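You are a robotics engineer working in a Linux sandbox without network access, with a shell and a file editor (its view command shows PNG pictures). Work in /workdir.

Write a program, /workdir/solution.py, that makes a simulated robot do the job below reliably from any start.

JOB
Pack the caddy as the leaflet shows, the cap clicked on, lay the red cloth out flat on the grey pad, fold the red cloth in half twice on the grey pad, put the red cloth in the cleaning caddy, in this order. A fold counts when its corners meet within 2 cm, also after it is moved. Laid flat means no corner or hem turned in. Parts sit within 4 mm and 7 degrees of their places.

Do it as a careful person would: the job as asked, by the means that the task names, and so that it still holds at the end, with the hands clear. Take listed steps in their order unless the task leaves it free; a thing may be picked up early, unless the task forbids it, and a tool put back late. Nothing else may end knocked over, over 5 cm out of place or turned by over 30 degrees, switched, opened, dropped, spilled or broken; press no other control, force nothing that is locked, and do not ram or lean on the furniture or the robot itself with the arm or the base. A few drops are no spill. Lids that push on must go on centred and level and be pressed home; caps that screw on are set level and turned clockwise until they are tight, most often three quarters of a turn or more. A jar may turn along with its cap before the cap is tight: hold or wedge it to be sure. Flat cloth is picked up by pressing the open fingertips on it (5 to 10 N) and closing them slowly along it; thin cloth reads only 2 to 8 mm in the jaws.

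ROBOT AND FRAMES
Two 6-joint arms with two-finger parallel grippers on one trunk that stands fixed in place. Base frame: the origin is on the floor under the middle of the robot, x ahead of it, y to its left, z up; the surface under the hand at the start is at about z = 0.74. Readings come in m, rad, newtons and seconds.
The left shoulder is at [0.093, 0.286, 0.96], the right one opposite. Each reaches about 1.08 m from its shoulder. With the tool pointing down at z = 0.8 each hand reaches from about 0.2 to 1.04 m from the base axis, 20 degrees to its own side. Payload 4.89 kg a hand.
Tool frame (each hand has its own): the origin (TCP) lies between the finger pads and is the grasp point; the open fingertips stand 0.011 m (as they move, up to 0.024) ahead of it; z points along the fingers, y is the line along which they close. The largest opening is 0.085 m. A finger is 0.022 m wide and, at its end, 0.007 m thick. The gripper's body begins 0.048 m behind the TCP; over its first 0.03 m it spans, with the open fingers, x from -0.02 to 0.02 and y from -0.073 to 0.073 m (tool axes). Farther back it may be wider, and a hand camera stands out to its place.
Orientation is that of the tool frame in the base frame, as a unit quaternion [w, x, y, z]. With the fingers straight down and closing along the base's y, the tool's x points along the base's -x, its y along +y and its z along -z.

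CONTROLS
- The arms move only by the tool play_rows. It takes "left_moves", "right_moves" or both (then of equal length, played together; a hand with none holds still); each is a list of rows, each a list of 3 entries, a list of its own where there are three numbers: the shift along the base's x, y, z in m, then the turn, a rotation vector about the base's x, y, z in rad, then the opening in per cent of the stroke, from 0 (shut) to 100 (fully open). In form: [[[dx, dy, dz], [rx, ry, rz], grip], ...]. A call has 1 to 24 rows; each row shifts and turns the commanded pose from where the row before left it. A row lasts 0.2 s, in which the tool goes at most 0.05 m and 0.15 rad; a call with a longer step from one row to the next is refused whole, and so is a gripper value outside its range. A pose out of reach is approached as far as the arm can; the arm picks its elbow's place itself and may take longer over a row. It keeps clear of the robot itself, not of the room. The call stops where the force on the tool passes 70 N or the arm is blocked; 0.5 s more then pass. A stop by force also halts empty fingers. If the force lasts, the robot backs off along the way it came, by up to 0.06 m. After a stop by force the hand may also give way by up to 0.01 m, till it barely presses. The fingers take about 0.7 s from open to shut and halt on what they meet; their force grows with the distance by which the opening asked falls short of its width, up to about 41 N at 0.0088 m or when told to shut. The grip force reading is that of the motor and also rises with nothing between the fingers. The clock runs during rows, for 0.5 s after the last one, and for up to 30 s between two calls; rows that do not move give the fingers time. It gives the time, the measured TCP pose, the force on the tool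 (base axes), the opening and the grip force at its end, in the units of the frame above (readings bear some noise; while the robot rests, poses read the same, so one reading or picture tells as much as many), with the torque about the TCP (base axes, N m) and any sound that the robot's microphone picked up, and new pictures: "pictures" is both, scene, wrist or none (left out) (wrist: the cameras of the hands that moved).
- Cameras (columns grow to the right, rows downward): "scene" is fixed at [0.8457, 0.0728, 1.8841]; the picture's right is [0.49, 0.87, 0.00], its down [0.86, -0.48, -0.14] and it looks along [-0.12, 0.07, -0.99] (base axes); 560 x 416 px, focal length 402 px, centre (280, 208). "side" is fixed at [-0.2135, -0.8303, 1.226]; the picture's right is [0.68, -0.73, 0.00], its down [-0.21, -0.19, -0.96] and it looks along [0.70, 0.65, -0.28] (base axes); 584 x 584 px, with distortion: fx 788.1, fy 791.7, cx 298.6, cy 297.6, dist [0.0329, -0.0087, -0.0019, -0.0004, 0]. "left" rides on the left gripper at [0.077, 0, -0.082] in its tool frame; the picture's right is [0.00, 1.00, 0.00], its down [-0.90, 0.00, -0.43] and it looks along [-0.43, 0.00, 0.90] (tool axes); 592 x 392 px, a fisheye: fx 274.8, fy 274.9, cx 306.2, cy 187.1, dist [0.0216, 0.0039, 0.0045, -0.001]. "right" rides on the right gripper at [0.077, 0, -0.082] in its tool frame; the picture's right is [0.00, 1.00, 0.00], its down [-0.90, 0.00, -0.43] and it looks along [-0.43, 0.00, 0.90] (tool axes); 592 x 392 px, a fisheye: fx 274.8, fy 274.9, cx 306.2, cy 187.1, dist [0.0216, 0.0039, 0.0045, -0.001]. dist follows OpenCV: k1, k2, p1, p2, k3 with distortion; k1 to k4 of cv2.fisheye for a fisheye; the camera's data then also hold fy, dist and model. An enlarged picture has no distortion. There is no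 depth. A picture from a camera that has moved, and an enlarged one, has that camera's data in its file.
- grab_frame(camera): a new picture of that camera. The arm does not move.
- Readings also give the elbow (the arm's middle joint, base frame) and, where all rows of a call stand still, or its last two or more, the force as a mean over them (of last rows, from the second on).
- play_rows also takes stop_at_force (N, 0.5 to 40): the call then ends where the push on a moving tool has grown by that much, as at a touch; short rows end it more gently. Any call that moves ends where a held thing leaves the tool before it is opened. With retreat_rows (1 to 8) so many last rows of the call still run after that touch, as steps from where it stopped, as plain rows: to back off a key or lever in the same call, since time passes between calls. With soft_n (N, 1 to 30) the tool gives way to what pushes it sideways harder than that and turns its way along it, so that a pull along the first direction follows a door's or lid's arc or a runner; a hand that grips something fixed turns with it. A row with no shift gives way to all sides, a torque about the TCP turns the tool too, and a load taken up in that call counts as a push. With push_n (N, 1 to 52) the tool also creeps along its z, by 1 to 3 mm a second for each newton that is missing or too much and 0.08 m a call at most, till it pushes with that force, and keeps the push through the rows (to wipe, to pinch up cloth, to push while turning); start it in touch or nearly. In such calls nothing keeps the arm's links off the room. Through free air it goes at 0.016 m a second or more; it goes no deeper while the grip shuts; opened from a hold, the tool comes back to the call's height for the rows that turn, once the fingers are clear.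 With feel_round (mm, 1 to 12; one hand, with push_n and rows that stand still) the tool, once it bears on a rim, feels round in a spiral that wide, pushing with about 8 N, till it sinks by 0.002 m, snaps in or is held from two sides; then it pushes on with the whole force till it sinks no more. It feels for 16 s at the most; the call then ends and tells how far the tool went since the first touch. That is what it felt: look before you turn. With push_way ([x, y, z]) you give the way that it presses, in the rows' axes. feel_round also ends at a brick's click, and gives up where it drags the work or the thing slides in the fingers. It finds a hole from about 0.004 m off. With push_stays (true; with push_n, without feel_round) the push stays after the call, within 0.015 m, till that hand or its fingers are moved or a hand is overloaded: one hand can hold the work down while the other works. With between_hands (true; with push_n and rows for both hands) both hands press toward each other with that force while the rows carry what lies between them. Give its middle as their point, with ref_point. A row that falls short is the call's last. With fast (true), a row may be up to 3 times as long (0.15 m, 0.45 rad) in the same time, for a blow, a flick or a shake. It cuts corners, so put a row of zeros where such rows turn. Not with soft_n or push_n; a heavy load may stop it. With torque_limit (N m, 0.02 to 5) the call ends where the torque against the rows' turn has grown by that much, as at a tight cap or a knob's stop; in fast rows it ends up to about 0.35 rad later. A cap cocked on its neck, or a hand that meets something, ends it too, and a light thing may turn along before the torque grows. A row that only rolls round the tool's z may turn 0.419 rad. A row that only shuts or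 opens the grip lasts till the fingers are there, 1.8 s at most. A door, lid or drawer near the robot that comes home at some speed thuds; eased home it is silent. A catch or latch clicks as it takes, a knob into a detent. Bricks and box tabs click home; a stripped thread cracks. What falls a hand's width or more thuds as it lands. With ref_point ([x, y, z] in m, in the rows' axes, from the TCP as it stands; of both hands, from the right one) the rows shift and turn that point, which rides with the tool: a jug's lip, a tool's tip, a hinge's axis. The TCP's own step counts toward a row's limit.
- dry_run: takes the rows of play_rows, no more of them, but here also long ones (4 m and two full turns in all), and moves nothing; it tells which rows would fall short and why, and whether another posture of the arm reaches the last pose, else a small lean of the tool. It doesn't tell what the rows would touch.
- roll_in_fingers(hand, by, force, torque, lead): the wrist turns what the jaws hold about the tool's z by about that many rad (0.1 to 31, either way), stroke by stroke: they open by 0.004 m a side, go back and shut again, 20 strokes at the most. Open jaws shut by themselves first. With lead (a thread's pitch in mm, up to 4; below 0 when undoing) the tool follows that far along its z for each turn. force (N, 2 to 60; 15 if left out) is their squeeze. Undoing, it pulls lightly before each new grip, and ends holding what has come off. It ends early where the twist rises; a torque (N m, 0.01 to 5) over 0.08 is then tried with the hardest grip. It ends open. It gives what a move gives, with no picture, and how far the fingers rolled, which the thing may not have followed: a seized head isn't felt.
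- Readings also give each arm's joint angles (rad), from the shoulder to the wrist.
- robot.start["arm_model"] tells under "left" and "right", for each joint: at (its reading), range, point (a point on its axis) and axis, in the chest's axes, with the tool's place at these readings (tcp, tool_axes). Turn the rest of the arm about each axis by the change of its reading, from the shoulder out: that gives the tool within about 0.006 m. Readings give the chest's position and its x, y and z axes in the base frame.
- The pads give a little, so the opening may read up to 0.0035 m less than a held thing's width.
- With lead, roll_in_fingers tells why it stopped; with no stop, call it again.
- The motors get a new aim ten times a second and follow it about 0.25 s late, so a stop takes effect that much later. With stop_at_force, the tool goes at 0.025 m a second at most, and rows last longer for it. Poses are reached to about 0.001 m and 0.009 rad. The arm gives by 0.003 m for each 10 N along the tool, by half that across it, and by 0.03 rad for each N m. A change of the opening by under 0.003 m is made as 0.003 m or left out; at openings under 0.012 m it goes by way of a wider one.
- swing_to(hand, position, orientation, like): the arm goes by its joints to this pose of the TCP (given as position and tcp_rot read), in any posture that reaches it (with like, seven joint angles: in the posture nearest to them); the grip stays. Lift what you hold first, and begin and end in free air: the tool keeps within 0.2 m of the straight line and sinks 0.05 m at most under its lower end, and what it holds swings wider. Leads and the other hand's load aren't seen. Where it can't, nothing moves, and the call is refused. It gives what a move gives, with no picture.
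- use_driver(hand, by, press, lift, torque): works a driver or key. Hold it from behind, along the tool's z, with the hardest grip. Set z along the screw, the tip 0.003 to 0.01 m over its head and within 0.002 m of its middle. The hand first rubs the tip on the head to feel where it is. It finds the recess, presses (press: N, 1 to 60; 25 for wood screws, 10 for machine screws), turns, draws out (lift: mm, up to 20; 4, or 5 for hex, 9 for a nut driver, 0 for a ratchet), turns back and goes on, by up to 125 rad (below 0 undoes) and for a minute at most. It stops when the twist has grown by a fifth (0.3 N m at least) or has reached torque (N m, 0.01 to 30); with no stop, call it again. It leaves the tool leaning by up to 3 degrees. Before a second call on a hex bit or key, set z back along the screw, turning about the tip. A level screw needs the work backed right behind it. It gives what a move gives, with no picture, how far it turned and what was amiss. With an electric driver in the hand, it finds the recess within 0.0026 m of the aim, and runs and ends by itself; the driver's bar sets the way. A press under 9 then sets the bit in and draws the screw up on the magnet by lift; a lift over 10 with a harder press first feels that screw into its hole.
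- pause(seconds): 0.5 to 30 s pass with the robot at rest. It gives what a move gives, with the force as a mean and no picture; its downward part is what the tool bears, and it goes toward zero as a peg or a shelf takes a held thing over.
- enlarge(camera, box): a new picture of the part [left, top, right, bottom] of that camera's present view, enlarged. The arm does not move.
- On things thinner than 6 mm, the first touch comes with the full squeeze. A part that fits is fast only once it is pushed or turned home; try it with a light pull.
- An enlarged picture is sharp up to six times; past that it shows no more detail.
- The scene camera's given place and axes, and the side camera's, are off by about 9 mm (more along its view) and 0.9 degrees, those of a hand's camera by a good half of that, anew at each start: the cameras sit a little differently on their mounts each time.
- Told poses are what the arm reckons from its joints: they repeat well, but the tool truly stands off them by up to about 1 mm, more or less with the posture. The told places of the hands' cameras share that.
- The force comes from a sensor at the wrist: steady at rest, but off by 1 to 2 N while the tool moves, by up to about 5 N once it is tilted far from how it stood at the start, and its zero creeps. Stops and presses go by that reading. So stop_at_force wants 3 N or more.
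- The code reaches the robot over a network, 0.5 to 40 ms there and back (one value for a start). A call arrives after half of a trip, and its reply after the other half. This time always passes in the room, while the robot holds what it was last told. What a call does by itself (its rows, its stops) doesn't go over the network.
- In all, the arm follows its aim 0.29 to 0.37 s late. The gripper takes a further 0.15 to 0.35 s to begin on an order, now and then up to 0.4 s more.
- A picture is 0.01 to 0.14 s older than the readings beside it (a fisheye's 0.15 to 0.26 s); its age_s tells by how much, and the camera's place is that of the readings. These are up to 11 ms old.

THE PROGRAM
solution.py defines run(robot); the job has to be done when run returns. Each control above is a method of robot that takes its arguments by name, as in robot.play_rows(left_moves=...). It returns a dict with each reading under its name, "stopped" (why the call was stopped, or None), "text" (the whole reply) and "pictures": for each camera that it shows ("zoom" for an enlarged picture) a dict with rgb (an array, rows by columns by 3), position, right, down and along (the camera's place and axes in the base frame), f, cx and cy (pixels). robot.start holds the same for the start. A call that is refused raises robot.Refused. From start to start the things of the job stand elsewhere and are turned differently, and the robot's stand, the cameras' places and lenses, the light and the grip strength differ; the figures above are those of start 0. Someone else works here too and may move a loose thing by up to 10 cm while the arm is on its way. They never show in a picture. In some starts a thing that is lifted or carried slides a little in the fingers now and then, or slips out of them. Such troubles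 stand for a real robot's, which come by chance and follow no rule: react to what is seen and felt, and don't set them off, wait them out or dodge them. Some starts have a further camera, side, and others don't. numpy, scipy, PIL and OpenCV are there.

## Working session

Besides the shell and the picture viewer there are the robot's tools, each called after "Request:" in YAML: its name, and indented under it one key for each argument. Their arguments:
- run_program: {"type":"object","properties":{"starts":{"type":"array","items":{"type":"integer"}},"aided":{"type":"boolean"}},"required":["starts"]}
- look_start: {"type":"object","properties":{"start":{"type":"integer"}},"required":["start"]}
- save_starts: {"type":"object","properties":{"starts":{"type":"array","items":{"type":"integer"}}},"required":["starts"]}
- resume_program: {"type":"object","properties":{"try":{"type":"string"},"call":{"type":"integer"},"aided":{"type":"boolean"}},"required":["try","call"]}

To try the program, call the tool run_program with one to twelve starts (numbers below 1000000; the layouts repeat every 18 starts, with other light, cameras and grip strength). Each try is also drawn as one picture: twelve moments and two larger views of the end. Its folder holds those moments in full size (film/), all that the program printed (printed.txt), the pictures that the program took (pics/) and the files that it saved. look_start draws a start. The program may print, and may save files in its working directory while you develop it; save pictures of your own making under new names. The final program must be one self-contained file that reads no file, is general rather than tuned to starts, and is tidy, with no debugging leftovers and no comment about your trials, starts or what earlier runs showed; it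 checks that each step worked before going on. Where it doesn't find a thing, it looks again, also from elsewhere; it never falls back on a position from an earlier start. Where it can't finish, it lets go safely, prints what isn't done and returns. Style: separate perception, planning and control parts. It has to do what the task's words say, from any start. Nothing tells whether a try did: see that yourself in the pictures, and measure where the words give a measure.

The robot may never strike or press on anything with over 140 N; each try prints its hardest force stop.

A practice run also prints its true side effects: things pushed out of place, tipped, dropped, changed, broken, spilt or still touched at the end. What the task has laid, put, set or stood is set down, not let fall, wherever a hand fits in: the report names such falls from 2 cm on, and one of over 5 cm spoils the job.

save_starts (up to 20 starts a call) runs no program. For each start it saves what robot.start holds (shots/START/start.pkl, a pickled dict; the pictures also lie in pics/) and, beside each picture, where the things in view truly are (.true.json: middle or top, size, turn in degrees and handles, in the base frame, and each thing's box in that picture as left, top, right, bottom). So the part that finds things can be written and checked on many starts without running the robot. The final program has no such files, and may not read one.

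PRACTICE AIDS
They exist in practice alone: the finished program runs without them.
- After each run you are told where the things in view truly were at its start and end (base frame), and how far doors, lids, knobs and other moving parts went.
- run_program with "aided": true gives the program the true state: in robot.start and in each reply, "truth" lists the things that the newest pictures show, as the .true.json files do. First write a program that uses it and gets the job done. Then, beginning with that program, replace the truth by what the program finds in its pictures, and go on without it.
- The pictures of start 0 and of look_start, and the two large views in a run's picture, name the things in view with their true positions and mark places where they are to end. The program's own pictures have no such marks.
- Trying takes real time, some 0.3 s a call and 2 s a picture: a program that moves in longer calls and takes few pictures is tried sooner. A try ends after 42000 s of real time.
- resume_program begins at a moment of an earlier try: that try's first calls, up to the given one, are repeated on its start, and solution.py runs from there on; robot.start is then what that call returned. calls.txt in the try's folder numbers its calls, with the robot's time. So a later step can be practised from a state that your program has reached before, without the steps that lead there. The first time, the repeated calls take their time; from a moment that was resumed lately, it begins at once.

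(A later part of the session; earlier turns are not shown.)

```bash
cd /workdir/dev; cat src/60_holds.py
```

```text
# ======================================================================================
# Planning: pinches of the cloth, and the ways along which it is carried
# ======================================================================================

SIDES = {"left": 1.0, "right": -1.0}
PINCH_GAP, PINCH_HOVER = 0.042, 0.04
STRADDLE_GAP, FOUR_DEEP = 0.082, 0.0027
P = dict(rel1=(0.045, -0.003), rel2=(0.04, 0.012), bite=0.07, aside=0.038)  #D


class Hold:
    """Where a hand's shut fingertips are, the hand's yaw, and its tilt as a rotation vector.

    draw is how far the hand goes along its closing line while the jaws shut on the cloth.
    """

    def __init__(self, point, yaw, tilt=(0.0, 0.0, 0.0), draw=0.0):
        self.p, self.yaw, self.tilt, self.draw = np.array(point, float), yaw, np.array(tilt, float), draw

    @classmethod
    def of(cls, pose):
        axis = np.cross(-UP, pose.R[:, 2])
        tilt = unit(axis) * math.atan2(np.linalg.norm(axis), -pose.R[2, 2])
        hold = cls(pose.p, bearing(-(turn(-tilt) @ pose.R)[:, 0]), tilt)
        return hold.shifted(pose.p - hold.pose().p)

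    @property
    def line(self):
        return heading(self.yaw + math.pi / 2)

    def at(self, point):
        return Hold(point, self.yaw, self.tilt, self.draw)

    def shifted(self, shift):
        return self.at(self.p + shift)

    def tilted(self, tilt):
        return Hold(self.p, self.yaw, self.tilt + tilt, self.draw)

    def opened(self):
        return self.shifted(-self.draw * self.line)

    def toward(self, other, part):
        return Hold(self.p + part * (other.p - self.p), self.yaw + part * (other.yaw - self.yaw),
                    self.tilt + part * (other.tilt - self.tilt), other.draw)

    def pose(self, gap=0.0):
        """The tool's pose, with the lowest edge of its fingertips at the hold's height."""
        R = turn(self.tilt) @ tool_axes(self.yaw)
        dip = 0.009 * abs(R[2, 0]) + (gap / 2 + 0.003) * abs(R[2, 1])
        return Pose(self.p - finger_reach(gap) * R[:, 2] + dip * UP, R)


def shifted(holds, shift):
    return {hand: hold.shifted(shift) for hand, hold in holds.items()}


def middle_of(holds):
    return np.mean([hold.p for hold in holds.values()], axis=0)


def inward(holds):
    """For each hand the level direction toward the other; none for a hand that works alone."""
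    return {hand: unit(at_height(middle_of(holds) - hold.p, 0.0)) for hand, hold in holds.items()}


def spanned(holds, span):
    """Two holds, this far apart about their middle."""
    return {h: holds[h].at(middle_of(holds) - span / 2 * way) for h, way in inward(holds).items()}


def course(start, end, count, rise=1.0):
    """Holds from start to end, two hands as if joined by a rod; a rise over 1 changes height late."""
    first, last = middle_of(start), middle_of(end)

    def hold(hand, t):
        a, b = (start[hand].p - first)[:2], (end[hand].p - last)[:2]
        arm = (1 - t) * np.linalg.norm(a) + t * np.linalg.norm(b)
        point = first + t * (last - first) + arm * heading(bearing(a) + t * wrap(bearing(b) - bearing(a)))
        return start[hand].toward(end[hand], t).at(at_height(point, start[hand].toward(end[hand], t ** rise).p[2]))

    return [{hand: hold(hand, t) for hand in start} for t in np.arange(1, count + 1) / count]


class Pinch:
    """Where the open fingers are set, the heading along which they close, and the price of a lean.

    The hand keeps the tilt lean all the way; it has the tilt slope only while it takes hold.
    """

    def __init__(self, point, line, cost=0.0, upright=3.0, lean=np.zeros(3), slope=np.zeros(3)):
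        self.p, self.line, self.cost, self.upright, self.lean, self.slope = point, line, cost, upright, lean, slope


class Grab:
    """One or two places by which to lift the cloth, each with the pinches that would do there.

    The cloth lies toward body from them; unseen is how much of the held hem may lie beyond them unseen.
    A pinch leaves a pleat, which falls open if it is let go over the table's edge: that is to drape.
    """

    def __init__(self, places, body=None, unseen=0.0, drape=False):
        self.places, self.body, self.unseen, self.drape = places, body, unseen, drape


def hem_grab(sheet, hem):
    """Holds near the ends of a hem, best with the fingers closing across it."""
    places = []
    for along, end in ((0.03, 1.0), (hem.length - 0.03, -1.0)):
        point, out = hem.at(along)
        places.append([Pinch(point - inset * out, bearing(out) + end * skew, cost)
                       for inset, skew, cost in ((0.029, 0.0, 0.0), (0.029, math.pi / 4, 3.0),
                                                 (0.032, -math.pi / 4, 4.0), (0.016, math.pi / 2, 5.0))])
    return Grab(places, np.cross(UP, unit(places[1][0].p - places[0][0].p)),
                max(CLOTH_SIDE - hem.length, 0.0), hem.length > 0.22 and sheet.share > 0.38)


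def tip_grab(sheet, tips):
    """Holds just inside tips of the outline, with both fingers on the cloth; None if there is no room."""
    middle, places = sheet.outline.mean(0), []
    for tip in tips:
        inside = unit(np.mean([p for p in sheet.outline if np.linalg.norm(p - tip) < 0.06], axis=0) - tip)
        pinches = [Pinch(tip + inset * inside, bearing(inside) + skew, 40 * inset)
                   for inset in (0.03, 0.04, 0.055) for skew in np.array([0, 2, 1, -1]) * math.pi / 4]
        places.append([pinch for pinch in pinches if sheet.depth(
            pinch.p + np.outer([0.025, 0.0, -0.025], heading(pinch.line))).min() > 0.002][:5])
    body = np.cross(UP, unit(tips[-1] - tips[0]))
    return Grab(places, body * math.copysign(1.0, body @ (middle - tips[0]))) if all(places) else None


class Opener:
    """Chooses by what to lift the cloth so that it opens, from how it lies and what the last lifts gave.

    Hems that face the favoured way come first; a corner that is known to lie on top comes before all.
    """

    def __init__(self, favoured=np.zeros(3), corner=None):
        self.favoured, self.corner = favoured, corner
        self.shunned, self.best, self.stalls = None, 0.0, 0

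    def promise(self, hem, quad):
        """Of cloth that is all but flat, and so has a quad, the hems at its bluntest corners promise most."""
        if quad:
            return np.square(quad.blunt) @ (cdist(quad.corners, hem.line).min(1) < 0.09)
        return hem.merit + 0.07 * hem.at(hem.length / 2)[1] @ self.favoured

    def grabs(self, sheet, quad):
        """By a hem, else by the cloth's two ends, else by one corner; in another order once it stalls."""
        self.stalls = self.stalls + 1 if sheet.share < self.best + 0.03 else 0
        self.best = max(self.best - 0.03, sheet.share)
        hems = sorted(sheet.hems(), key=lambda hem: -self.promise(hem, quad))
        long = [hem for hem in hems if hem.merit > 0.08 and hem.length > 0.16]
        short = [hem for hem in hems if hem not in long and hem.merit > 0.055 and hem.length > 0.12]
        tips = sheet.tips(self.shunned)
        grabs = [tip_grab(sheet, [tip]) for tip in tips
                 if self.corner is not None and np.linalg.norm(tip - self.corner) < 0.05]
        grabs += [hem_grab(sheet, hem) for hem in long + short]
        grabs += [tip_grab(sheet, sheet.ends())] if sheet.share < 0.7 else []
        grabs = list(filter(None, grabs + [tip_grab(sheet, [tip]) for tip in tips[:2]]))
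        patience = 5 if long and long[0].length > 0.26 and not quad else 2
        first = max(self.stalls - patience, 0) % max(len(grabs), 1)
        return grabs[first:] + grabs[:first]

    def note(self, holds, doubled):
        """Takes in where the hands have laid the cloth down, and which of them held it doubled."""
        self.corner, self.favoured = None, np.zeros(3)
        if len(holds) == 1:
            self.shunned, self.best, self.stalls = middle_of(holds), 0.0, 0
        elif len(doubled) == 1:
            self.favoured = inward(holds)[doubled[0]]


class Carry:
    """A plan for the cloth: the holds at which it is pinched and let go, and the way it is laid."""

    def __init__(self, cost, start, end, way):
        self.cost, self.start, self.end, self.way = cost, start, end, way

    def hanging(self, holds, back, height):
        """Upright holds this far short of the given ones, and this much higher."""
        return {h: hold.shifted(height * UP - back * self.way).tilted(-hold.tilt) for h, hold in holds.items()}

    def aloft(self, holds, height=0.335):
        """The holds from which the whole hanging cloth is laid."""
        return self.hanging(holds, 0.31, height)

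    def level(self):
        """The holds at the start, tilted only as they are at the end."""
        return {h: Hold(hold.p, hold.yaw, self.end[h].tilt @ turn(UP * (self.end[h].yaw - hold.yaw)), hold.draw)
                for h, hold in self.start.items()}

    def leaning(self, holds, angle):
        """The holds with the wrists ahead of the fingertips by this angle."""
        return {h: hold.tilted(angle * np.cross(UP, self.way)) for h, hold in holds.items()}


class ClothPlanner:
    """Finds postures in which the hands hold the cloth, clear of the room and of each other."""

    def __init__(self, arms, room):
        self.arms, self.room = arms, room
        self.boxes = Boxes(room.boxes(cloth=False))

    def options(self, hand, hold, level, upright):
        """(cost, hold, balls) for each lean that the hand can take; level keeps both fingertips down."""
        arm, options = self.arms[hand], []
        axes = [(0.0, hold.line)] + ([] if level else [(1.5, heading(hold.yaw))])
        for (cost, axis), lean in itertools.product(axes, np.arange(-0.72, 0.73, 0.09)):
            leaning = hold.tilted(lean * axis)
            shut, wide = leaning.pose(), leaning.opened().pose(PINCH_GAP)
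            if arm.reaches(shut, 0.012) and arm.reaches(wide.raised(PINCH_HOVER), 0.008):
                free = self.boxes.gap(arm.balls(wide, PINCH_GAP))
                if free > 0.004:
                    options.append((cost + upright * lean ** 2 + 40 * max(0.015 - free, 0.0), leaning,
                                    arm.balls(shut, 0.02)))
        return sorted(options, key=lambda option: option[0])

    @staticmethod
    def together(options):
        """The cheapest of the hands' options that leave room for each other: its cost and holds."""
        for choice in sorted(itertools.product(*options.values()), key=lambda c: sum(o[0] for o in c)):
            if len(choice) == 1 or ball_gap(choice[0][2], choice[1][2]) > 0.012:
                return sum(o[0] for o in choice), {h: o[1] for h, o in zip(options, choice)}
        return np.inf, None

    def carries(self, pinches, motion, way, cost=0.0):
        """The cheapest ways to pinch the cloth and to let it go after a motion, which is a Pose."""
        swing, choices = bearing(motion.R[:, 0]), {}
        steady = (inward({hand: options[0] for hand, options in pinches.items()}) if len(pinches) > 1
                  else dict.fromkeys(pinches, -way @ motion.R))
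        for hand in pinches:
            arm, choices[hand] = self.arms[hand], []
            for pinch, side in itertools.product(pinches[hand], (1, -1)):
                start = Hold(pinch.p, pinch.line + side * math.pi / 2, pinch.lean + pinch.slope)
                start.draw = PINCH_GAP / 2 * start.line @ steady[hand]
                start.p += start.draw * start.line
                end = Hold(motion.apply(start.p), start.yaw + swing, motion.R @ pinch.lean, start.draw)
                roll = arm.roll(start.pose()) - swing + wrap(arm.outward(end.p) - arm.outward(start.p))
                if abs(roll) < arm.roll_limit - 0.3:
                    first, last = (self.options(hand, hold, hold is start, pinch.upright) for hold in (start, end))
                    if first and last:
                        choices[hand].append((pinch.cost + first[0][0] + last[0][0], pinch.cost, first, last))
        carries = []
        for choice in sorted(itertools.product(*choices.values()), key=lambda c: sum(o[0] for o in c)):
            if len(carries) > 2 and sum(o[0] for o in choice) > min(c.cost for c in carries) - cost:
                break
            a, start = self.together({h: o[2] for h, o in zip(choices, choice)})
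            b, end = self.together({h: o[3] for h, o in zip(choices, choice)}) if start else (a, None)
            if end:
                carries.append(Carry(cost + a + b + sum(o[1] for o in choice), start, end, way))
        return carries

    def feasible(self, carries, steps):
        """The cheapest carry for which the hands can follow the holds that steps(carry) gives."""
        return next((carry for carry in sorted(carries, key=lambda c: c.cost)[:12]
                     if all(map(self.allows, steps(carry)))), None)

    def allows(self, holds, gap=0.0):
        try:
            return bool(self.poses(holds, gap))
        except Trouble:
            return False

    def spreading(self, grab):
        """How to lift the cloth by a grab and lay it toward the robot, with the same face up if possible."""
        pad, points = self.room.pad, np.array([place[0].p for place in grab.places])
        goal = pad.apply([-0.13 - min(grab.unseen / 4, 0.025), 0.005 + min(grab.unseen / 2, 0.055), 0.002])
        way = -pad.R[:, 0]
        for body in (grab.body, -grab.body):
            swing = wrap(bearing(-way) - bearing(body))
            if abs(swing) < 2.0:
                R = turn(UP * swing)
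                order = 1 if (R @ (points[0] - points[1])) @ pad.R[:, 1] > 0 else -1
                carry = self.feasible(
                    self.carries(dict(zip(HANDS, grab.places[::order])), Pose(goal - R @ points.mean(0), R), way),
                    lambda c: course(c.start, c.aloft(c.end), 10, 0.5) + course(c.aloft(c.end), c.end, 6)
                    + [self.beyond_brink(c.end, 0.035)])
                if carry:
                    carry.flip = body is not grab.body  #D
                    return carry
        return None

    def beyond_brink(self, holds, distance):
        """The holds, shifted toward the robot till they are this far past the table's edge."""
        pad = self.room.pad
        return shifted(holds, -(pad.inverse().apply(middle_of(holds))[0] + self.room.brink + distance) * pad.R[:, 0])

    def sliding(self, quad, edge):
        """The holds by which the shut fingertips draw the cloth, by this edge, to the pad's middle."""
        out, sheet = quad.outs[edge], quad.sheet
        now = Pose(at_height(quad.midpoint(edge), self.room.pad.p[2]), turn(UP * bearing(out)))
        breadth = now.inverse().apply(sheet.outline)[:, 1]
        goal = self.room.pad @ Pose(np.zeros(3), turn(UP * edge * math.pi / 2))
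        motion = goal @ Pose([CLOTH_SIDE / 2, -(breadth.min() + breadth.max()) / 2, 0.0]) @ now.inverse()
        points = []
        for side in (1, -1):
            line = now.apply([[-0.022 - run, side * (quad.lengths[edge] / 2 - 0.035 - run / 2), 0.0]
                              for run in np.arange(0.0, 0.1, 0.005)])
            points.append(line[np.argmax(sheet.depth(line) > 0.016)])
        points.sort(key=lambda point: -point[1] - 0.3 * point[0])
        for order, yaw in itertools.product((1, -1), (0.0, 0.6, -0.6, 1.5)):
            start = {h: Hold(point, SIDES[h] * yaw) for h, point in zip(HANDS, points[::order])}
            end = {h: Hold(motion.apply(hold.p), hold.yaw + bearing(motion.R[:, 0])) for h, hold in start.items()}
            steps = [start] + course(start, end, 14)
            if all(map(self.allows, steps)):
                return steps
        raise Trouble("the hands have no room to slide the cloth")

    def hauling(self, grab):
        """How one hand lifts the cloth by a grab and trails it over the pad."""
        carries, pinches = [], grab.places[0]
        for hand, cost in (("left", 0.0), ("right", 1.0)):
            carries += self.carries({hand: pinches}, Pose(np.zeros(3)), np.zeros(3), cost)
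        return self.feasible(carries, lambda c: self.trailing(c.start))

    def trailing(self, holds):
        """The holds by which one hand takes the cloth aloft and lays it across the pad."""
        pad, (hand, hold), arms = self.room.pad, next(iter(holds.items())), self.arms
        last = pad.apply([-0.06, 0.27 if hand == "left" else 0.2, 0.006])
        first = pad.apply([0.05, -0.08, 0.42])
        high, end = ({hand: Hold(point, hold.yaw + arms[hand].outward(point) - arms[hand].outward(hold.p))}
                     for point in (first, last))
        up = {hand: hold.shifted(0.2 * UP).tilted(-hold.tilt)}
        return course(holds, up, 7) + course(up, high, 12, 0.6) + course(high, high, 2) + course(high, end, 22)

    def folding(self, quad, doubled):
        """How to lift the cloth by its middle line and lay it folded, its spine away from the robot.

        Cloth that is doubled already has its spine at edge 0, and is folded across that.
        """
        pad, carries = self.room.pad, []
        way, goal = pad.R[:, 0], pad.apply([np.clip(0.8 - pad.p[0], -0.012, 0.02), 0.012, 0.006])
        for edge in (1, 3) if doubled else range(4):
            sides = [(edge - 1) % 4, (edge + 1) % 4]
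            ends = np.array([quad.midpoint(side) for side in sides])
            middle, out, pinches = ends.mean(0), np.cross(unit(ends[1] - ends[0]), UP), []
            for end, side in zip(ends, sides):
                away = unit(end - middle)
                inset, lean, slope = ((0.017, 0.0, 0.0) if not doubled else
                                      (0.012, 0.14, 0.0) if side == 0 else (0.025, 0.14, 0.42))
                pinches.append([Pinch(end - inset * away, bearing(out), 0.0, 15.0 if doubled else 3.0,
                                      lean * np.cross(UP, away), slope * np.cross(UP, away))])
            swing = wrap(bearing(way) - bearing(out))
            if abs(swing) < 2.0:
                R = turn(UP * swing)
                for order in (1, -1):
                    carries += self.carries(dict(zip(HANDS, pinches[::order])), Pose(goal - R @ middle, R),
                                            way, abs(swing))
        return self.feasible(carries, lambda c: self.doubling(c, c.level())
                             + [shifted(c.leaning(c.end, 0.5), 0.05 * way)])

    def doubling(self, carry, holds):
        """The holds by which the pinched middle line rises, goes back and draws its flaps over the table's edge."""
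        up, end = shifted(carry.level(), 0.165 * UP), carry.leaning(carry.end, 0.5)
        back = shifted(self.beyond_brink(carry.end, 0.06), 0.16 * UP)
        low = shifted(back, -0.125 * UP)
        over = carry.leaning(shifted(low, 0.14 * carry.way - 0.012 * UP), 0.5)
        return (course(holds, up, 8) + course(up, back, 14) + course(back, low, 7)
                + course(low, over, 10) + course(over, end, 9))

    def stowing(self, quad, open_side):
        """Where the right hand's inner finger rests on the folded cloth, on the pad and in the tray."""
        caddy, out = self.room.caddy, quad.outs[0]
        way, aside = -caddy.R[:, 1], P["aside"] * open_side * UP
        start = at_height(quad.midpoint(0) - P["bite"] * out + np.cross(aside, out), self.room.pad.p[2])
        end = caddy.apply(Caddy.TRAY_MIDDLE) + 0.027 * way + 0.8 * np.cross(aside, way) + 0.005 * UP
        return Carry(0.0, {"right": Hold(start, bearing(out) + math.pi / 2)},
                     {"right": Hold(end, bearing(way) + math.pi / 2)}, way)

    @staticmethod
    def straddling(hold, gap):
        """The open hand with its inner finger on top of the four layers, and its outer one on the pad."""
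        slope = min(FOUR_DEEP / (gap + 0.007), 0.12)
        return (hold.shifted((FOUR_DEEP - slope * (gap + 0.007)) * UP - gap / 2 * hold.line)
                .tilted(slope * np.cross(hold.line, UP)).pose(gap))

    @staticmethod
    def ferrying(carry, holds):
        """The holds by which the folded cloth rises and goes over to the caddy."""
        up = {h: hold.shifted(0.135 * UP + 0.06 * hold.line).tilted(-hold.tilt) for h, hold in holds.items()}
        return course(holds, up, 12, 0.7) + course(up, carry.hanging(carry.end, 0.17, 0.125), 12)

    @staticmethod
    def bedding(carry, holds):
        """The holds by which the hanging folded cloth is drawn over the caddy's wall into the tray."""
        low, inside = carry.hanging(carry.end, 0.145, 0.085), carry.hanging(carry.end, 0.06, 0.04)
        return course(holds, low, 4) + course(low, inside, 8) + course(inside, carry.end, 7)

    def stroking(self, point, run):
        """The hold at which the right hand's shut fingertips can be set on a point and drawn along."""
        point, ahead = at_height(point, self.room.level_at(point)), self.room.caddy.R[:, 0]
        for lean, yaw in itertools.product((0.0, 0.2, 0.4), (0.0, 0.6, -0.6)):
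            holds = {"right": Hold(point, bearing(ahead) + yaw, lean * np.cross(ahead, UP))}
            if self.allows(holds) and self.allows(shifted(holds, run)):
                return holds
        raise Trouble("the hand has no room to smooth the cloth")

    def poses(self, holds, gap=0.0):
        """Poses for these holds, leaning as little more as reach and room demand."""
        for apart in np.arange(0.0, 0.7, 0.06):
            poses = {}
            for (hand, hold), way in zip(holds.items(), inward(holds).values()):
                arm = self.arms[hand]
                outward = np.cross(heading(arm.outward(hold.p)), UP)
                leaning = (hold.tilted(apart * np.cross(UP, -way) + lean * outward).pose(gap)
                           for lean in np.arange(0.0, 1.2, 0.03))
                poses[hand] = next((pose for pose in leaning if arm.reaches(pose, 0.005)), None)
                if poses[hand] is None:
                    raise Trouble("the %s hand does not reach where the cloth has to go" % hand)
            balls = [self.arms[h].balls(pose, gap) for h, pose in poses.items()]
            if min(map(self.boxes.gap, balls)) < 0.002:
                break
            if len(balls) == 1 or ball_gap(*balls) > 0.008:
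                return poses
        raise Trouble("the hands have no room to carry the cloth")

    def path(self, steps, gaps=0.0):
        """For each hand, the poses for a list of holds."""
        poses = [self.poses(holds, gap) for holds, gap in zip(steps, np.broadcast_to(gaps, len(steps)))]
        return {hand: [step[hand] for step in poses] for hand in poses[0]}
```

```bash
cd /workdir/runs; for d in 031_*; do echo $d $(stat -c %y $d/cp_begin.pkl | cut -c12-19) $(stat -c %y $d/log.txt | cut -c12-19) $(grep CHECKPOINT $d/log.txt | awk '{printf "%s:%s ", $2, $NF}'); done; cd ../dev; cat src/40_cloth.py
```

```text
031_start0 22:19:11 23:41:08 begin:165 bottle:291 cap:465 eraser:695 brush:821
031_start1 22:20:26 23:38:27 begin:146 bottle:259 cap:515 eraser:727 brush:1133 flat:3228 fold1:3651 fold2:4321
031_start10 22:20:10 23:41:13 begin:146 bottle:266 cap:440 eraser:658 brush:777 flat:2166 fold1:2695
031_start12 22:20:32 23:41:40 begin:150 bottle:349 cap:567 eraser:818 brush:943 flat:3395 fold1:3845 fold2:4920
031_start13 22:19:00 23:39:40 begin:169 bottle:404 cap:607 eraser:825 brush:956
031_start17 22:18:55 23:40:20 begin:162 bottle:351 cap:590 eraser:807 brush:931
031_start2 22:19:11 23:39:56 begin:166 bottle:268 cap:458 eraser:742 brush:859
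031_start3 22:20:18 23:41:25 begin:150 bottle:329 cap:532 eraser:736 brush:869 flat:1721 fold1:2136 fold2:2753
031_start5 22:20:26 23:28:17 begin:144 bottle:337 cap:519 eraser:729 brush:883
031_start6 22:19:06 23:39:47 begin:161 bottle:367 cap:682 eraser:885 brush:1007
031_start8 22:19:11 23:40:24 begin:170 bottle:360 cap:554 eraser:802 brush:1530 flat:2581 fold1:3073 fold2:3687
031_start9 22:20:30 23:42:00 begin:147 bottle:323 cap:529 eraser:715 brush:853 flat:1713 fold1:2084 fold2:2816
# ======================================================================================
# Perception: the cloth
# ======================================================================================

CLOTH_SIDE = 0.296
# With no, one and two folds: by how much a side may be short or long, and the outline uneven.
TOLERANCES = ((0.008, 0.012, 0.008), (0.008, 0.008, 0.008), (0.012, 0.01, 0.01))


def disc(radius):
    return cv2.getStructuringElement(cv2.MORPH_ELLIPSE, (2 * radius + 1,) * 2)


class Edge:
    """A stretch of the cloth's outline, with a point for each millimetre and the cloth on its left."""

    def __init__(self, line, merit=0.0):
        self.line, self.merit = line, merit
        self.length = Sheet.STEP * (len(line) - 1)

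    def at(self, run):
        """The point this far along, and the way out of the cloth there."""
        index = int(np.clip(run / Sheet.STEP, 0, len(self.line) - 1))
        near = self.line[max(index - 22, 0):index + 23]
        return self.line[index], np.cross(unit(near[-1] - near[0]), UP)


class Sheet:
    """The cloth as one view shows it, laid onto a level plane; share is how much of it lies open."""

    STEP = 0.001

    def __init__(self, view, centre, size, table):
        self.plan = Plan(centre, size, self.STEP)
        self.rgb = cv2.GaussianBlur(self.plan.picture(view), (0, 0), 0.8)
        self.colours = Colours(self.rgb)
        self.seen = self.plan.seen(view) & within(table, self.plan.points, -0.004)
        self.mask = self.segment()
        self.share = self.mask.sum() * (self.STEP / CLOTH_SIDE) ** 2
        self.outline = np.zeros((0, 3))
        if self.share:
            contour = cv2.findContours(self.mask, cv2.RETR_EXTERNAL, cv2.CHAIN_APPROX_NONE)[0][0]
            self.outline = self.evenly(self.plan.point(contour[:, 0]))

    def segment(self):
        """The checks that are red or pink, and the white ones among and beside them."""
        colours = self.colours
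        pink = cv2.morphologyEx((colours.pink & self.seen).astype(np.uint8), cv2.MORPH_OPEN, disc(1))
        labels, count = ndimage.label(cv2.morphologyEx(pink, cv2.MORPH_CLOSE, disc(10)))
        sizes = np.bincount(labels.ravel(), minlength=2)[1:]
        if sizes.max() * self.STEP ** 2 < 0.001:
            return np.zeros_like(pink)
        core = ndimage.binary_fill_holes(labels == 1 + sizes.argmax()).astype(np.uint8)
        weight = (core & pink).astype(np.float32)
        red = self.rgb[..., 0]
        usual = cv2.blur(red * weight, (61, 61)) / (cv2.blur(weight, (61, 61)) + 1e-6)
        white = ((red > 0.72 * usual) & (colours.redness > -0.1) & ~colours.wood & ~colours.yellow
                 & (cv2.dilate(core, disc(22)) > 0) & self.seen)
        mask = cv2.morphologyEx((white | (weight > 0)).astype(np.uint8), cv2.MORPH_OPEN, disc(1))
        mask = cv2.morphologyEx(mask | cv2.erode(core, disc(5)), cv2.MORPH_CLOSE, disc(2))
        labels, _ = ndimage.label(mask)
        return ndimage.binary_fill_holes(
            labels == 1 + np.bincount(labels.ravel())[1:].argmax()).astype(np.uint8)

    def evenly(self, points):
        """A closed line, smoothed, counterclockwise and with a point for each millimetre."""
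        points = ndimage.gaussian_filter1d(points, 1.2, axis=0, mode="wrap")
        if np.cross(points - points.mean(0), np.roll(points, -1, 0) - points)[:, 2].sum() < 0:
            points = points[::-1]
        points = np.vstack([points, points[:1]])
        run = np.append(0.0, np.cumsum(np.linalg.norm(np.diff(points, axis=0), axis=1)))
        return np.column_stack([np.interp(np.arange(0, run[-1], self.STEP), run, c) for c in points.T])

    def bends(self, reach=16):
        """By how much the outline turns left round each of its points."""
        line = self.outline
        ahead, behind = np.roll(line, -reach, 0) - line, line - np.roll(line, reach, 0)
        return np.arctan2(np.cross(behind, ahead)[:, 2], (behind * ahead).sum(1))

    def alignment(self):
        """0 to 1 for each point of the outline: how well the checks run along it, as at a hem."""
        line = ndimage.gaussian_filter1d(self.outline, 6, axis=0, mode="wrap")
        inward = np.cross(UP, np.roll(line, -1, 0) - np.roll(line, 1, 0))
        inward /= np.linalg.norm(inward, axis=1, keepdims=True)
        cells = self.plan.cell(line[:, None] + np.arange(0.003, 0.0245, self.STEP)[:, None] * inward[:, None])
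        strip = cv2.remap(self.colours.redness.astype(np.float32), *np.float32(cells.transpose(2, 0, 1)),
                          cv2.INTER_LINEAR)

        def along(values):
            return ndimage.uniform_filter1d(values, 43, axis=0, mode="wrap")

        base = along(strip).mean(1) ** 2
        stripes = along(strip).var(1) * np.maximum(along(strip.mean(1) ** 2) - base, 0.0)
        return 2 * np.sqrt(stripes) / (along((strip ** 2).mean(1)) - base + 1e-9)

    def hems(self):
        """Stretches of the outline that are hems rather than folds, the best first."""
        count, bends = len(self.outline), self.bends()
        peaks = (bends == ndimage.maximum_filter1d(bends, 21, mode="wrap")) & (bends > 0.55)
        worth = np.clip(self.alignment() - 0.55, -0.2, 0.25) / 0.25
        worth[peaks & (bends > 1.15) | (bends < -1.0)] = -count
        line, peaks, hems = np.vstack([self.outline] * 3), np.flatnonzero(np.tile(peaks, 3)), []
        first, size = np.meshgrid(np.arange(count, 2 * count, 2), np.arange(60, min(300, count // 2), 2))
        early, late = line[first + 30] - line[first], line[first + size] - line[first + size - 30]
        least = 0.7 if self.share > 0.35 else 0.15
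        straight = (early * late).sum(-1) > least * (early ** 2).sum(-1)
        while first.size:
            total = np.cumsum(np.tile(worth, 3))
            merits = np.where(straight, total[first + size] - total[first - 1], 0.0)
            if merits.max() < 25:
                break
            a, b = first.flat[merits.argmax()], (first + size).flat[merits.argmax()]
            worth[np.arange(a, b) % count] = -count
            a = min(peaks[(peaks > a - 36) & (peaks < a + 10)], key=lambda i: abs(i - a), default=a)
            b = min(peaks[(peaks < b + 36) & (peaks > b - 10)], key=lambda i: abs(i - b), default=b)
            hems.append(Edge(line[a:b + 1], self.STEP * merits.max()))
        return hems

    def tips(self, shunned=None):
        """Where the outline juts out; first what looks like a corner and is far from the shunned point."""
        bends, aligned = self.bends(25), self.alignment()
        peaks = np.flatnonzero((bends == ndimage.maximum_filter1d(bends, 41, mode="wrap")) & (bends > 0.5))
        scores = np.minimum(bends, 1.6) + np.roll(aligned, 28) + np.roll(aligned, -28)
        if shunned is not None:
            scores += 10 * np.linalg.norm(self.outline - shunned, axis=1)
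        return self.outline[peaks[np.argsort(-scores[peaks])]]

    def ends(self):
        """The two points of the outline that lie farthest apart."""
        points = self.outline[::3]
        return points[list(np.unravel_index(cdist(points, points).argmax(), (len(points),) * 2))]

    def reach(self, point, way):
        """How far the outline reaches this way, over a hand's breadth round the line through a point."""
        along, across = (self.outline - point) @ way, (self.outline - point) @ np.cross(UP, way)
        near = along[(np.abs(across) < 0.018) & (np.abs(along) < 0.05)]
        return near.mean() if len(near) else math.inf

    def depth(self, points):
        """How far inside the outline the points lie; below zero outside."""
        cells = np.clip(self.plan.cell(points).round().astype(int), 0, len(self.mask) - 1)
        return (np.where(self.mask[cells[:, 1], cells[:, 0]] > 0, 1.0, -1.0)
                * cdist(np.asarray(points)[:, :2], self.outline[:, :2]).min(1))


class Quad:
    """Four straight edges fitted to a sheet's outline; edge i runs from corner i to the next."""

    def __init__(self, sheet):
        self.sheet, line = sheet, sheet.outline
        middle, _, angle = cv2.minAreaRect((1000 * line[:, :2]).astype(np.float32))
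        middle = at_height(np.array(middle) / 1000, sheet.plan.z)
        self.outs, offsets = [], []
        for quarter in range(4):
            out = heading(wrap(math.radians(angle), math.pi / 2) + quarter * math.pi / 2)
            depth, across = (line - middle) @ out, (line - middle) @ np.cross(UP, out)
            near = (depth > 0.6 * depth.max()) & (np.abs(across) < 0.85 * np.abs(across).max())
            depth, across, weights = depth[near], across[near], np.ones(near.sum())
            for scale in (0.008, 0.004, 0.002, 0.002):
                slope, offset = np.polyfit(across, depth, 1, w=weights)
                inside = offset + slope * across - depth
                weights = 1 / (1 + (inside / np.where(inside > 0, scale, 2 * scale)) ** 2)
            self.outs.append(unit(out - slope * np.cross(UP, out)))
            offsets.append(self.outs[-1] @ (middle + offset * out))
        self.corners = np.array([at_height(np.linalg.solve(
            [self.outs[i - 1][:2], self.outs[i][:2]], [offsets[i - 1], offsets[i]]), middle[2])
            for i in range(4)])
        self.middle = self.corners.mean(0)
        self.lengths = np.linalg.norm(np.roll(self.corners, -1, 0) - self.corners, axis=1)
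        self.blunt = cdist(self.corners, line).min(1)
        inside = np.array(offsets) - line @ np.transpose(self.outs)
        self.dents = np.array([inside[inside.argmin(1) == i, i].max(initial=0.0) for i in range(4)])
        self.bulge = -inside.min()

    def midpoint(self, edge):
        return (self.corners[edge] + self.corners[(edge + 1) % 4]) / 2

    def flaw(self, folds):
        """Why this is not the whole cloth, lying neatly with so many folds and a spine at edge 0; None if it is."""
        wanted = CLOTH_SIDE / np.array([1 + (folds > 1), 1 + (folds > 0)] * 2)
        under, over, ragged = TOLERANCES[folds]
        if (wanted - self.lengths).max() > under or (self.lengths - wanted).max() > over:
            return "its sides measure %s mm" % np.round(1000 * self.lengths).astype(int).tolist()
        if max(self.dents.max(), self.bulge, self.blunt.max() - 0.003) > ragged:
            return "its outline is ragged"
        return None
```

```bash
cd /workdir/runs; awk '/SHEET 11/{f=1} f' 043_start38/log.txt | cut -c1-260 | head -50; ls 043_start38 043_start38/film
```

```text
SHEET 11  area 0.624 true 0.63 [[599, 99, 752], [814, 126, 746], [847, -107, 750], [594, -52, 748]] hems ['263/234', '206/167', '259/135'] t587 real 1965
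  QUAD [[849, -107], [858, 153], [612, 114], [591, -73]] len [260. 249. 188. 260.] blunt [ 3. 17.  6.  7.] dents [12. 12.  7. 20.] bulge 8
  PLAN cost 0.0 way [-1. -0. -0.] FLIP l [0.813 0.117 0.746] yaw 1.83 lean 0.00 draw 5 -> [0.637 0.081 0.746] swing -0.01 lean 0.00 r [ 0.82  -0.074  0.746] yaw 1.53 lean 0.00 draw 1 -> [ 0.641 -0.11   0.746] swing -0.01 lean 0.00
    t592.7 17  r [ 0.8214 -0.0735  0.8079] gap 42.5 gf 0 F [-0.8  0.1 -0.3]  
    t597.1 18  l [0.8182 0.1182 0.807 ] gap 42.1 gf 0 F [-0.1 -0.2  0.6]  
    t599.1 4 {'stop_at_force': 5.0} l [0.8179 0.1185 0.7744] gap 42.1 gf 0 F [-0.5  0.2  1.4]  
    t601.0 6 {'push_n': 7.0} l [0.8186 0.1185 0.7702] gap 42.5 gf 1 F [-0.7  0.6  6.5]  
  press left F 6.5 off 17 z 0.7487
    t603.0 4 {'stop_at_force': 5.0} r [ 0.821  -0.0747  0.7741] gap 42.5 gf 0 F [-0.1  0.  -0.4]  
    t604.9 6 {'push_n': 7.0} r [ 0.8215 -0.0743  0.7676] gap 42.9 gf 1 F [-2.1 -0.9  8.3]  
  press right F 8.3 off 8 z 0.7461
    t613.8 13  l [0.8146 0.1178 0.7727] gap 4.7 gf 4 F [0.9 1.  6. ] r [ 0.8208 -0.0741  0.7698] gap 4.7 gf 4 F [ 0.9 -0.2  7.8]  
    t616.0 4  l [0.8131 0.1174 0.7871] gap 1.6 gf 32 F [-0.2 -0.2  0. ] r [ 0.8195 -0.0748  0.7827] gap 2.3 gf 32 F [ 0.2 -0.1 -0.4]  
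  PINCHED ['l gap 1.6 gf 32', 'r gap 2.3 gf 32']
    t618.0 3  l [0.8184 0.1182 0.8071] gap 48.4 gf 0 F [-0.2 -0.1  0. ]  
    t620.0 4 {'stop_at_force': 5.0} l [0.8186 0.1183 0.7723] gap 48.4 gf 0 F [-0.5 -0.2  0.9]  
    t621.9 6 {'push_n': 7.0} l [0.8189 0.1184 0.769 ] gap 48.4 gf 1 F [-0.6  0.5  6.5]  
  press left F 6.5 off 15 z 0.7484
    t631.6 13  l [0.8148 0.117  0.7723] gap 5.9 gf 4 F [0.8 0.4 7.8]  
    t633.8 4  l [0.814  0.1175 0.7858] gap 0.8 gf 30 F [-0.1  0.1 -0.1]  
  PINCHED ['l gap 0.8 gf 30', 'r gap 2.3 gf 32']
    t635.7 3  l [0.8181 0.118  0.8058] gap 53.8 gf 0 F [-0.4 -0.1  0.1]  
    t637.8 4 {'stop_at_force': 5.0} l [0.8182 0.1178 0.7715] gap 53.8 gf 0 F [-0.5  0.1  0.9]  
    t639.6 6 {'push_n': 7.0} l [0.8188 0.1179 0.7676] gap 54.2 gf 1 F [-0.5  0.4  6.5]  
  press left F 6.5 off 26 z 0.7480
    t649.4 13  l [0.8145 0.1166 0.772 ] gap 6.6 gf 4 F [1.  0.6 6.2]  
    t651.6 4  l [0.8134 0.117  0.7864] gap 3.5 gf 32 F [-0.1 -0.3 -0.4]  
  PINCHED ['l gap 3.5 gf 32', 'r gap 2.3 gf 31']
    t656.5 21  l [0.937  0.0832 1.1066] gap 3.5 gf 32 F [-0.4  0.2  1.5] r [ 0.9417 -0.1106  1.1058] gap 2.3 gf 32 F [-0.1 -0.5 -0.9]  
    t659.6 47 {'stop_at_force': 3.0} l [0.9367 0.089  1.1055] gap 3.5 gf 32 F [-0.1 -1.   1.6] r [ 0.9428 -0.116   1.1055] gap 2.3 gf 32 F [ 0.1  0.7 -0.1] STOP stopped in row 6 (right hand): the force on the tool changed by as much as was asked; the commanded
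  HUNG span 0.197 l gap 3.5 gf 32 corner1 in tool [-30.  -7.  19.] r gap 2.3 gf 32 corner2 in tool [ 26.  -1. -10.] [array([-0.1, -1. ,  1.6]), array([ 0.1,  0.7, -0.1])]
    t665.2 24  l [0.6361 0.0847 0.7836] gap 3.5 gf 32 F [ 0.7 -0.7  2.8] r [ 0.64   -0.1122  0.7825] gap 2.3 gf 32 F [-0.2  0.6  0.3]  
  extent 0.139 True
    t668.4 7  l [0.5578 0.0842 0.7692] gap 3.5 gf 32 F [ 0.3 -0.3  0.2] r [ 0.5617 -0.1132  0.7697] gap 2.3 gf 32 F [-0.3 -0.1 -1.3]  
    t672.3 8  l [0.561  0.0846 0.7681] gap 42.5 gf 0 F [-0.7  0.2  1.1] r [ 0.5623 -0.1135  0.7678] gap 42.5 gf 0 F [-0.5 -0.4 -1.1]  
    t673.2 1  l [0.5619 0.0854 0.8074] gap 42.5 gf 0 F [-0.4 -0.2  0.4] r [ 0.5619 -0.1129  0.8079] gap 42.5 gf 0 F [-0.5 -0.6 -1. ]  
    t677.3 17  l [0.4499 0.5001 1.05  ] gap 42.5 gf 0 F [-0.9 -0.4  0.4]  
    t680.9 14  r [ 0.4498 -0.5009  1.0497] gap 42.5 gf 0 F [ 0.1 -0.5 -0.6]  
overview caddy err [ 0.8 -0.  -0.2] yaw -0.1/-90.0 heap None
overview caddy err [ 0.8 -0.  -0.1] yaw -0.1/-90.0 heap None
overview caddy err [ 0.8 -0.  -0.1] yaw -0.0/-90.0 heap None
TROUBLE the cloth is not to be seen
overview caddy err [ 0.8 -0.  -0.1] yaw -0.0/-90.0 heap None
overview caddy err [ 0.8 -0.  -0.1] yaw -0.0/-90.0 heap None
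overview caddy err [ 0.8 -0.  -0.1] yaw -0.0/-90.0 heap None
TROUBLE afresh the cloth is not to be seen
overview caddy err [ 0.8 -0.  -0.1] yaw -0.1/-90.0 heap None
overview caddy err [ 0.8 -0.  -0.1] yaw -0.0/-90.0 heap None
overview caddy err [ 0.8 -0.  -0.2] yaw -0.0/-90.0 heap None
TROUBLE afresh the cloth is not to be seen
043_start38:
calls.txt
cp_begin.pkl
cp_bottle.pkl
cp_brush.pkl
cp_cap.pkl
cp_eraser.pkl
film
film.png
log.txt
pics
printed.txt
sheet01.pkl
sheet01.png
sheet02.png
sheet03.pkl
sheet03.png
sheet04.png
sheet05.pkl
sheet05.png
sheet06.png
sheet07.pkl
sheet07.png
sheet08.png
sheet09.pkl
sheet09.png
sheet10.png
sheet11.pkl
sheet11.png
sheet12.png
solution.py

043_start38/film:
00_0s.png
01_67s.png
02_158s.png
03_293s.png
04_472s.png
05_587s.png
06_685s.png
07_688s.png
08_691s.png
09_693s.png
10_695s.png
11_697s.png
```

```bash
cd /workdir/dev; cat mont.py; cat dbg.py; python3 mont.py ../runs/043_start38/sheet0[13579].png ../runs/043_start38/sheet1[12].png ../runs/043_start38/film/06_685s.png 2>&1 | tail -2
```

```text
import sys,cv2,numpy as np,glob
def mont(files,out,cols=3,w=560):
    ims=[]
    for f in files:
        im=cv2.imread(f) if isinstance(f,str) else f
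        h=int(im.shape[0]*w/im.shape[1]); im=cv2.resize(im,(w,h),interpolation=cv2.INTER_AREA if w<im.shape[1] else cv2.INTER_CUBIC)
        if isinstance(f,str): cv2.putText(im,f.split('/')[-1][:-4],(3,14),0,0.5,(0,255,255),1)
        ims.append(im)
    rows=[]
    for i in range(0,len(ims),cols):
        r=ims[i:i+cols]; H=max(x.shape[0] for x in r)
        r=[np.pad(x,((0,H-x.shape[0]),(0,0),(0,0))) for x in r]
        while len(r)<cols: r.append(np.zeros((H,w,3),np.uint8))
        rows.append(np.hstack(r))
    cv2.imwrite(out,np.vstack(rows))
if __name__=='__main__':
    mont(sys.argv[4:],sys.argv[1],int(sys.argv[2]),int(sys.argv[3]))
import pickle, time, traceback
np.set_printoptions(precision=4, suppress=True, linewidth=170)
T0 = time.time(); TRUE = {}; NPIC = [0]; LASTPIC = [0]
def log(*a):
    with open('log.txt', 'a') as f: print(*a, file=f)
def keep(name, obj): pickle.dump(obj, open(name + '.pkl', 'wb'))
def note(reply):
    for t in reply.get('truth', []) or []:
        TRUE[t['name'], 'centre' in t] = t
def truth(name, centre=True): return TRUE.get((name, centre))
def pictured(rig, cam, reply):
    note(reply); NPIC[0] += 1; LASTPIC[0] = next(iter(reply["pictures"].values()))
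LIMIT = [700]
def played(rig, paths, count, options):
    r = rig.reading
    if time.time() - T0 > LIMIT[0]: raise RuntimeError('time limit')
    extra = [l[:170] for l in r['text'].split('\n') if l.strip() and not l.startswith(('left_', 'right_', 'chest', 'time_s', 'left joints', 'right joints', 'stopped', 'truth'))]
    log('    t%.1f' % r['time_s'], count, {k: v for k, v in options.items() if k != 'push_way'} or '', *['%s %s gap %.1f gf %.0f F %s' % (h[0], rig.pose(h).p, 1000 * rig.gap(h), r[h + '_grip_force'], rig.force(h).round(1)) for h in paths], 'STOP ' + r['stopped'][:130] if r['stopped'] else '', extra or '')
def off(rig, part, pose):
    t = truth(part.name)
    if not t: return ''
    return 'err %s tilt %.1f/%s' % (((pose.p - t['centre']) * 1000).round(1), math.degrees(math.acos(min(1, abs(pose.R[2, 2])))), t.get('tilt'))
def caddy_off(rig, pose):
    t = truth('cleaning caddy')
    if not t: return ''
    return 'err %s yaw %.1f/%s' % (((pose.raised(0.021).p - t['centre']) * 1000).round(1), math.degrees(bearing(pose.R[:, 0])), t.get('yaw'))
def told(s):
    r = s.room
    log('overview caddy', caddy_off(s.rig, r.caddy), 'heap', r.heap and (r.heap.pose.p, r.heap.half), *['\n    %s %s' % (p.name, off(s.rig, p, q)) for p, q in r.loose.items()])
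def where(rig, hand, part, tag):
    ld = rig.loads[hand]
    log('  at', tag, 'seat off', ((rig.pose(hand) @ ld[1]).p - rig.room.seat(part).p) * 1000 if ld else (rig.pose(hand).p - rig.room.seat(part).p) * 1000, 'T', rig.reading[hand + '_ft_torque'])
def checkpoint(rig, name):
    r = rig.room
    keep('cp_' + name, dict(cams={n: (c.correction.p, c.correction.R, c.gains) for n, c in rig.cameras.items()}, pad=(r.pad.p, r.pad.R), outline=r.outline, **({'caddy': (r.caddy.p, r.caddy.R)} if r.caddy else {}), packed=[p.name for p in r.packed], t=rig.reading['time_s']))
    log('CHECKPOINT', name, 't', rig.reading['time_s'], 'pics', NPIC[0], 'real', round(time.time() - T0))
def resumed(robot, cp):
    """rig for a resumed run; cp is a checkpoint pickle"""
    d = pickle.load(open(cp, 'rb'))
    robot.start['pictures'] = {}
    for n in HANDS + ('scene',):
        r = robot.grab_frame(camera=n); note(r); robot.start['pictures'][n] = r['pictures'][n]
    room = Room(); rig = Rig(robot, room); survey = Survey(rig, room)
    for n, (p, R, g) in d['cams'].items():
        rig.cameras[n].correction = Pose(p, R); rig.cameras[n].gains = g
    room.pad = Pose(*d['pad']); room.packed = {p for p in PARTS if p.name in d['packed']}
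    scene = View(rig.cameras['scene'], robot.start['pictures']['scene'], np.vstack([rig.balls(h) for h in HANDS]))
    room.outline = d.get('outline', None)
    if room.outline is None: room.outline = spot_table(scene, room.pad)
    room.leaflet = spot_leaflet(scene, room.pad); room.caddy = Pose(*d['caddy']) if 'caddy' in d else Caddy.spot(scene, room.table)
    for h in HANDS:
        if rig.gap(h) < 0.008: rig.asked[h] = 0.0
    return room, rig, survey
NSHEET = [0]
def true_corners(rig):
    t = truth('red cloth')
    return (np.array(t['own_corners']), t['lies_open']) if t and 'own_corners' in t else (np.zeros((0, 3)), 0)
def sheet_seen(rig, S, tag=''):
    tc, opened = true_corners(rig); NSHEET[0] += 1
    im = np.clip(S.rgb * 200 / np.percentile(S.rgb[S.mask > 0], 95), 0, 255).astype(np.uint8).copy()
    cv2.polylines(im, [S.plan.cell(S.outline).round().astype(np.int32)], True, (255, 255, 0), 1)
    im = np.ascontiguousarray(im.transpose(1, 0, 2)[::-1, ::-1]); H, W = im.shape[:2]
    def px(p): c = S.plan.cell(p); return (int(W - 1 - c[1]), int(H - 1 - c[0]))
    for e, col in zip(S.hems(), [(0, 255, 0), (255, 160, 0), (60, 60, 255)]): cv2.polylines(im, [np.array([px(p) for p in e.line], np.int32)], False, col, 2)
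    keep('sheet%02d' % NSHEET[0], dict(rgb=S.rgb.astype(np.float16), seen=S.seen, origin=S.plan.origin, z=S.plan.z, true=tc))
    for p in tc: cv2.circle(im, px(p), 4, (0, 255, 255), 2)
    cv2.putText(im, '%s %.0f%% true %.0f t%.0f' % (tag, 100 * S.share, 100 * opened if opened <= 1.5 else opened, rig.reading['time_s']), (5, 22), 0, 0.7, (255, 255, 0), 2)
    cv2.imwrite('sheet%02d.png' % NSHEET[0], im[..., ::-1])
    log('SHEET', NSHEET[0], tag, 'area %.3f' % S.share, 'true', opened, (1000 * tc).round().astype(int).tolist(), 'hems', ['%.0f/%.0f' % (1000 * e.length, 1000 * e.merit) for e in S.hems()], 't%.0f' % rig.reading['time_s'], 'real', round(time.time() - T0))
def side_shot(rig, p, size=0.5):
    try:
        r = rig.robot.grab_frame(camera='side') if 'side' not in SIDE else None
        if r: SIDE['side'] = r['pictures']['side']
        q = SIDE['side']; L = Lens(q); e = told_pose(q); u = L.pixels(e.inverse().apply(p)); h = L.f[0] * size / 2 / np.linalg.norm(p - e.p)
        u = np.clip(u, h, L.size - h); r = rig.robot.enlarge(camera='side', box=[int(v) for v in (*(u - h), *(u + h))]); note(r); return r
    except Exception as ex:
        r = rig.robot.grab_frame(camera='scene'); note(r); return r
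SIDE = {}
def tips_vs_corners(rig, hands):
    tc, _ = true_corners(rig); out = []
    for h in hands:
        tip = rig.pose(h) @ Pose([0, 0, 0.024])
        if len(tc):
            k = np.linalg.norm(tc - tip.p, axis=1).argmin(); out.append('%s gap %.1f gf %.0f corner%d in tool %s' % (h[0], 1000 * rig.gap(h), rig.squeeze(h), k, (1000 * tip.inverse().apply(tc[k])).round(0)))
        else: out.append('%s gap %.1f gf %.0f' % (h[0], 1000 * rig.gap(h), rig.squeeze(h)))
    return out
def pinched(rig, holds):
    log('  PINCHED', ['%s gap %.1f gf %.0f' % (h[0], 1000 * rig.gap(h), rig.squeeze(h)) for h in holds])
def planned(f, c):
    log('  PLAN cost %.1f way %s' % (c.cost, c.way.round(1)), 'FLIP' * getattr(c, 'flip', 0), *['%s %s yaw %.2f lean %.2f draw %.0f -> %s swing %.2f lean %.2f' % (h[0], x.p.round(3), x.yaw, np.linalg.norm(x.tilt), 1000 * x.draw, c.end[h].p.round(3), c.end[h].yaw - x.yaw, np.linalg.norm(c.end[h].tilt)) for h, x in c.start.items()])
    fn = 'sheet%02d.png' % f.shown if hasattr(f, 'shown') else None
    if fn:
        im = cv2.imread(fn); H, W = im.shape[:2]
        def px(p): q = f.sheet.plan.cell(p); return (int(W - 1 - q[1]), int(H - 1 - q[0]))
        for x in c.start.values():
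            o = x.opened().p
            for s in (1, -1): cv2.line(im, px(o + s * 0.024 * x.line + 0.011 * heading(x.yaw)), px(o + s * 0.024 * x.line - 0.011 * heading(x.yaw)), (255, 0, 255), 5)
        cv2.imwrite(fn, im)
def hung(rig, span):
    m = (rig.pose('left').p + rig.pose('right').p) / 2; m = m if m[0] > 0.5 else rig.room.pad.p
    r = side_shot(rig, at_height(m, (m[2] + 0.74) / 2), 0.55 if m[2] > 1 else 0.4); NSHEET[0] += 1
    cv2.imwrite('sheet%02d.png' % NSHEET[0], next(iter(r['pictures'].values()))['rgb'][..., ::-1])
    log('  HUNG span %.3f' % span, *tips_vs_corners(rig, HANDS), [rig.force(h).round(1) for h in HANDS])
NTIP = [0]; TIPS = [True]
def tipshot(rig, hands, tag, dz=0.0, size=0.09):
    if not TIPS[0]: return
    for h in hands:
        p = rig.pose(h).apply([0, 0, 0.022]) + dz * UP
        rig.zoom(h, p, size); NTIP[0] += 1
        cv2.imwrite('tip%02d_%03d_%s_%s.png' % (NSHEET[0], NTIP[0], h[0], tag), LASTPIC[0]['rgb'][..., ::-1])
def keep_shot(tag):
    NTIP[0] += 1; cv2.imwrite('tip%02d_%03d_%s.png' % (NSHEET[0], NTIP[0], tag), LASTPIC[0]['rgb'][..., ::-1])
def corners_now(rig, tag):
    rig.rest(); note(rig.robot.grab_frame(camera='scene')); tc, o = true_corners(rig)
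    log('  CORNERS', tag, 't%.0f' % rig.reading['time_s'], o, (tc * 1000).round().astype(int).tolist()); return tc
def quad_seen(f, tag):
    sheet = f.inspect(); q = Quad(sheet); sheet_seen(f.rig, sheet, tag); f.sheet = sheet; f.shown = NSHEET[0]
    log('  QUAD', (q.corners[:, :2] * 1000).round().astype(int).tolist(), 'len', (q.lengths * 1000).round(), 'blunt', (q.blunt * 1000).round(), 'dents', (q.dents * 1000).round(), 'bulge %.0f' % (1000 * q.bulge))
    return q
def balance(rig, h):
    q = rig.pose(h); F = rig.force(h); T = np.array(rig.reading[h + '_ft_torque'])
    return 'F %.1f off %.0f z %.4f' % (F[2], 1000 * (T @ q.R[:, 0]) / -max(F[2], 1), q.apply([0, 0, finger_reach(rig.gap(h))])[2])
def corner_spread(rig):
    tc, o = true_corners(rig); d = cdist(tc, tc)
    return 'pairs 01 %.0f 12 %.0f 23 %.0f 30 %.0f 02 %.0f 13 %.0f' % tuple(1000 * d[a, b] for a, b in ((0, 1), (1, 2), (2, 3), (3, 0), (0, 2), (1, 3)))
def shot(rig, tag, p=None, size=0.3):
    rig.rest(); r = side_shot(rig, rig.room.pad.p + 0.03 * UP if p is None else p, size); NTIP[0] += 1
    cv2.imwrite('tip%02d_%03d_side_%s.png' % (NSHEET[0], NTIP[0], tag), next(iter(r['pictures'].values()))['rgb'][..., ::-1])
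    tc, o = true_corners(rig); log('  SHOT', tag, o, (tc * 1000).round().astype(int).tolist(), truth('red cloth').get('top_z'), ['%s gap %.1f gf %.0f' % (h[0], 1000 * rig.gap(h), rig.squeeze(h)) for h in HANDS])
def inspected(f, sheet):
    sheet_seen(f.rig, sheet); f.sheet = sheet; f.shown = NSHEET[0]
    try:
        q = Quad(sheet)
        log('  QUAD', (q.corners[:, :2] * 1000).round().astype(int).tolist(), 'len', (q.lengths * 1000).round(), 'blunt', (q.blunt * 1000).round(), 'dents', (q.dents * 1000).round(), 'bulge %.0f' % (1000 * q.bulge))
    except Exception as e: log('  QUAD failed', e)
def debug_start(robot):
    import os, re
    note(robot.start); cwd = os.getcwd(); m = re.search(r'start(\d+)', cwd)
    key = np.round(robot.start['pictures']['scene']['position'], 4).tolist()
    n = min(KEYS, key=lambda k: np.linalg.norm(np.array(KEYS[k]) - key)) if KEYS else -1
    P.update(VARIANTS.get(n, {})); LIMIT[0] = TIME_LIMIT
    log('START', n, cwd, key, P)
KEYS, VARIANTS, TIME_LIMIT = {}, {}, 1300
                                  ~~~^^^^^^^^^^^^^
ValueError: invalid literal for int() with base 10: '../runs/043_start38/sheet03.png'
```

```bash
cd /workdir/dev; python3 mont.py v/a.png 4 400 ../runs/043_start38/sheet*.png; ls v | head -3
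```

```text
ls: cannot access 'v': No such file or directory
```

View /workdir/dev/v/a.png

```text
The path /workdir/dev/v/a.png does not exist. Please provide a valid path.
```

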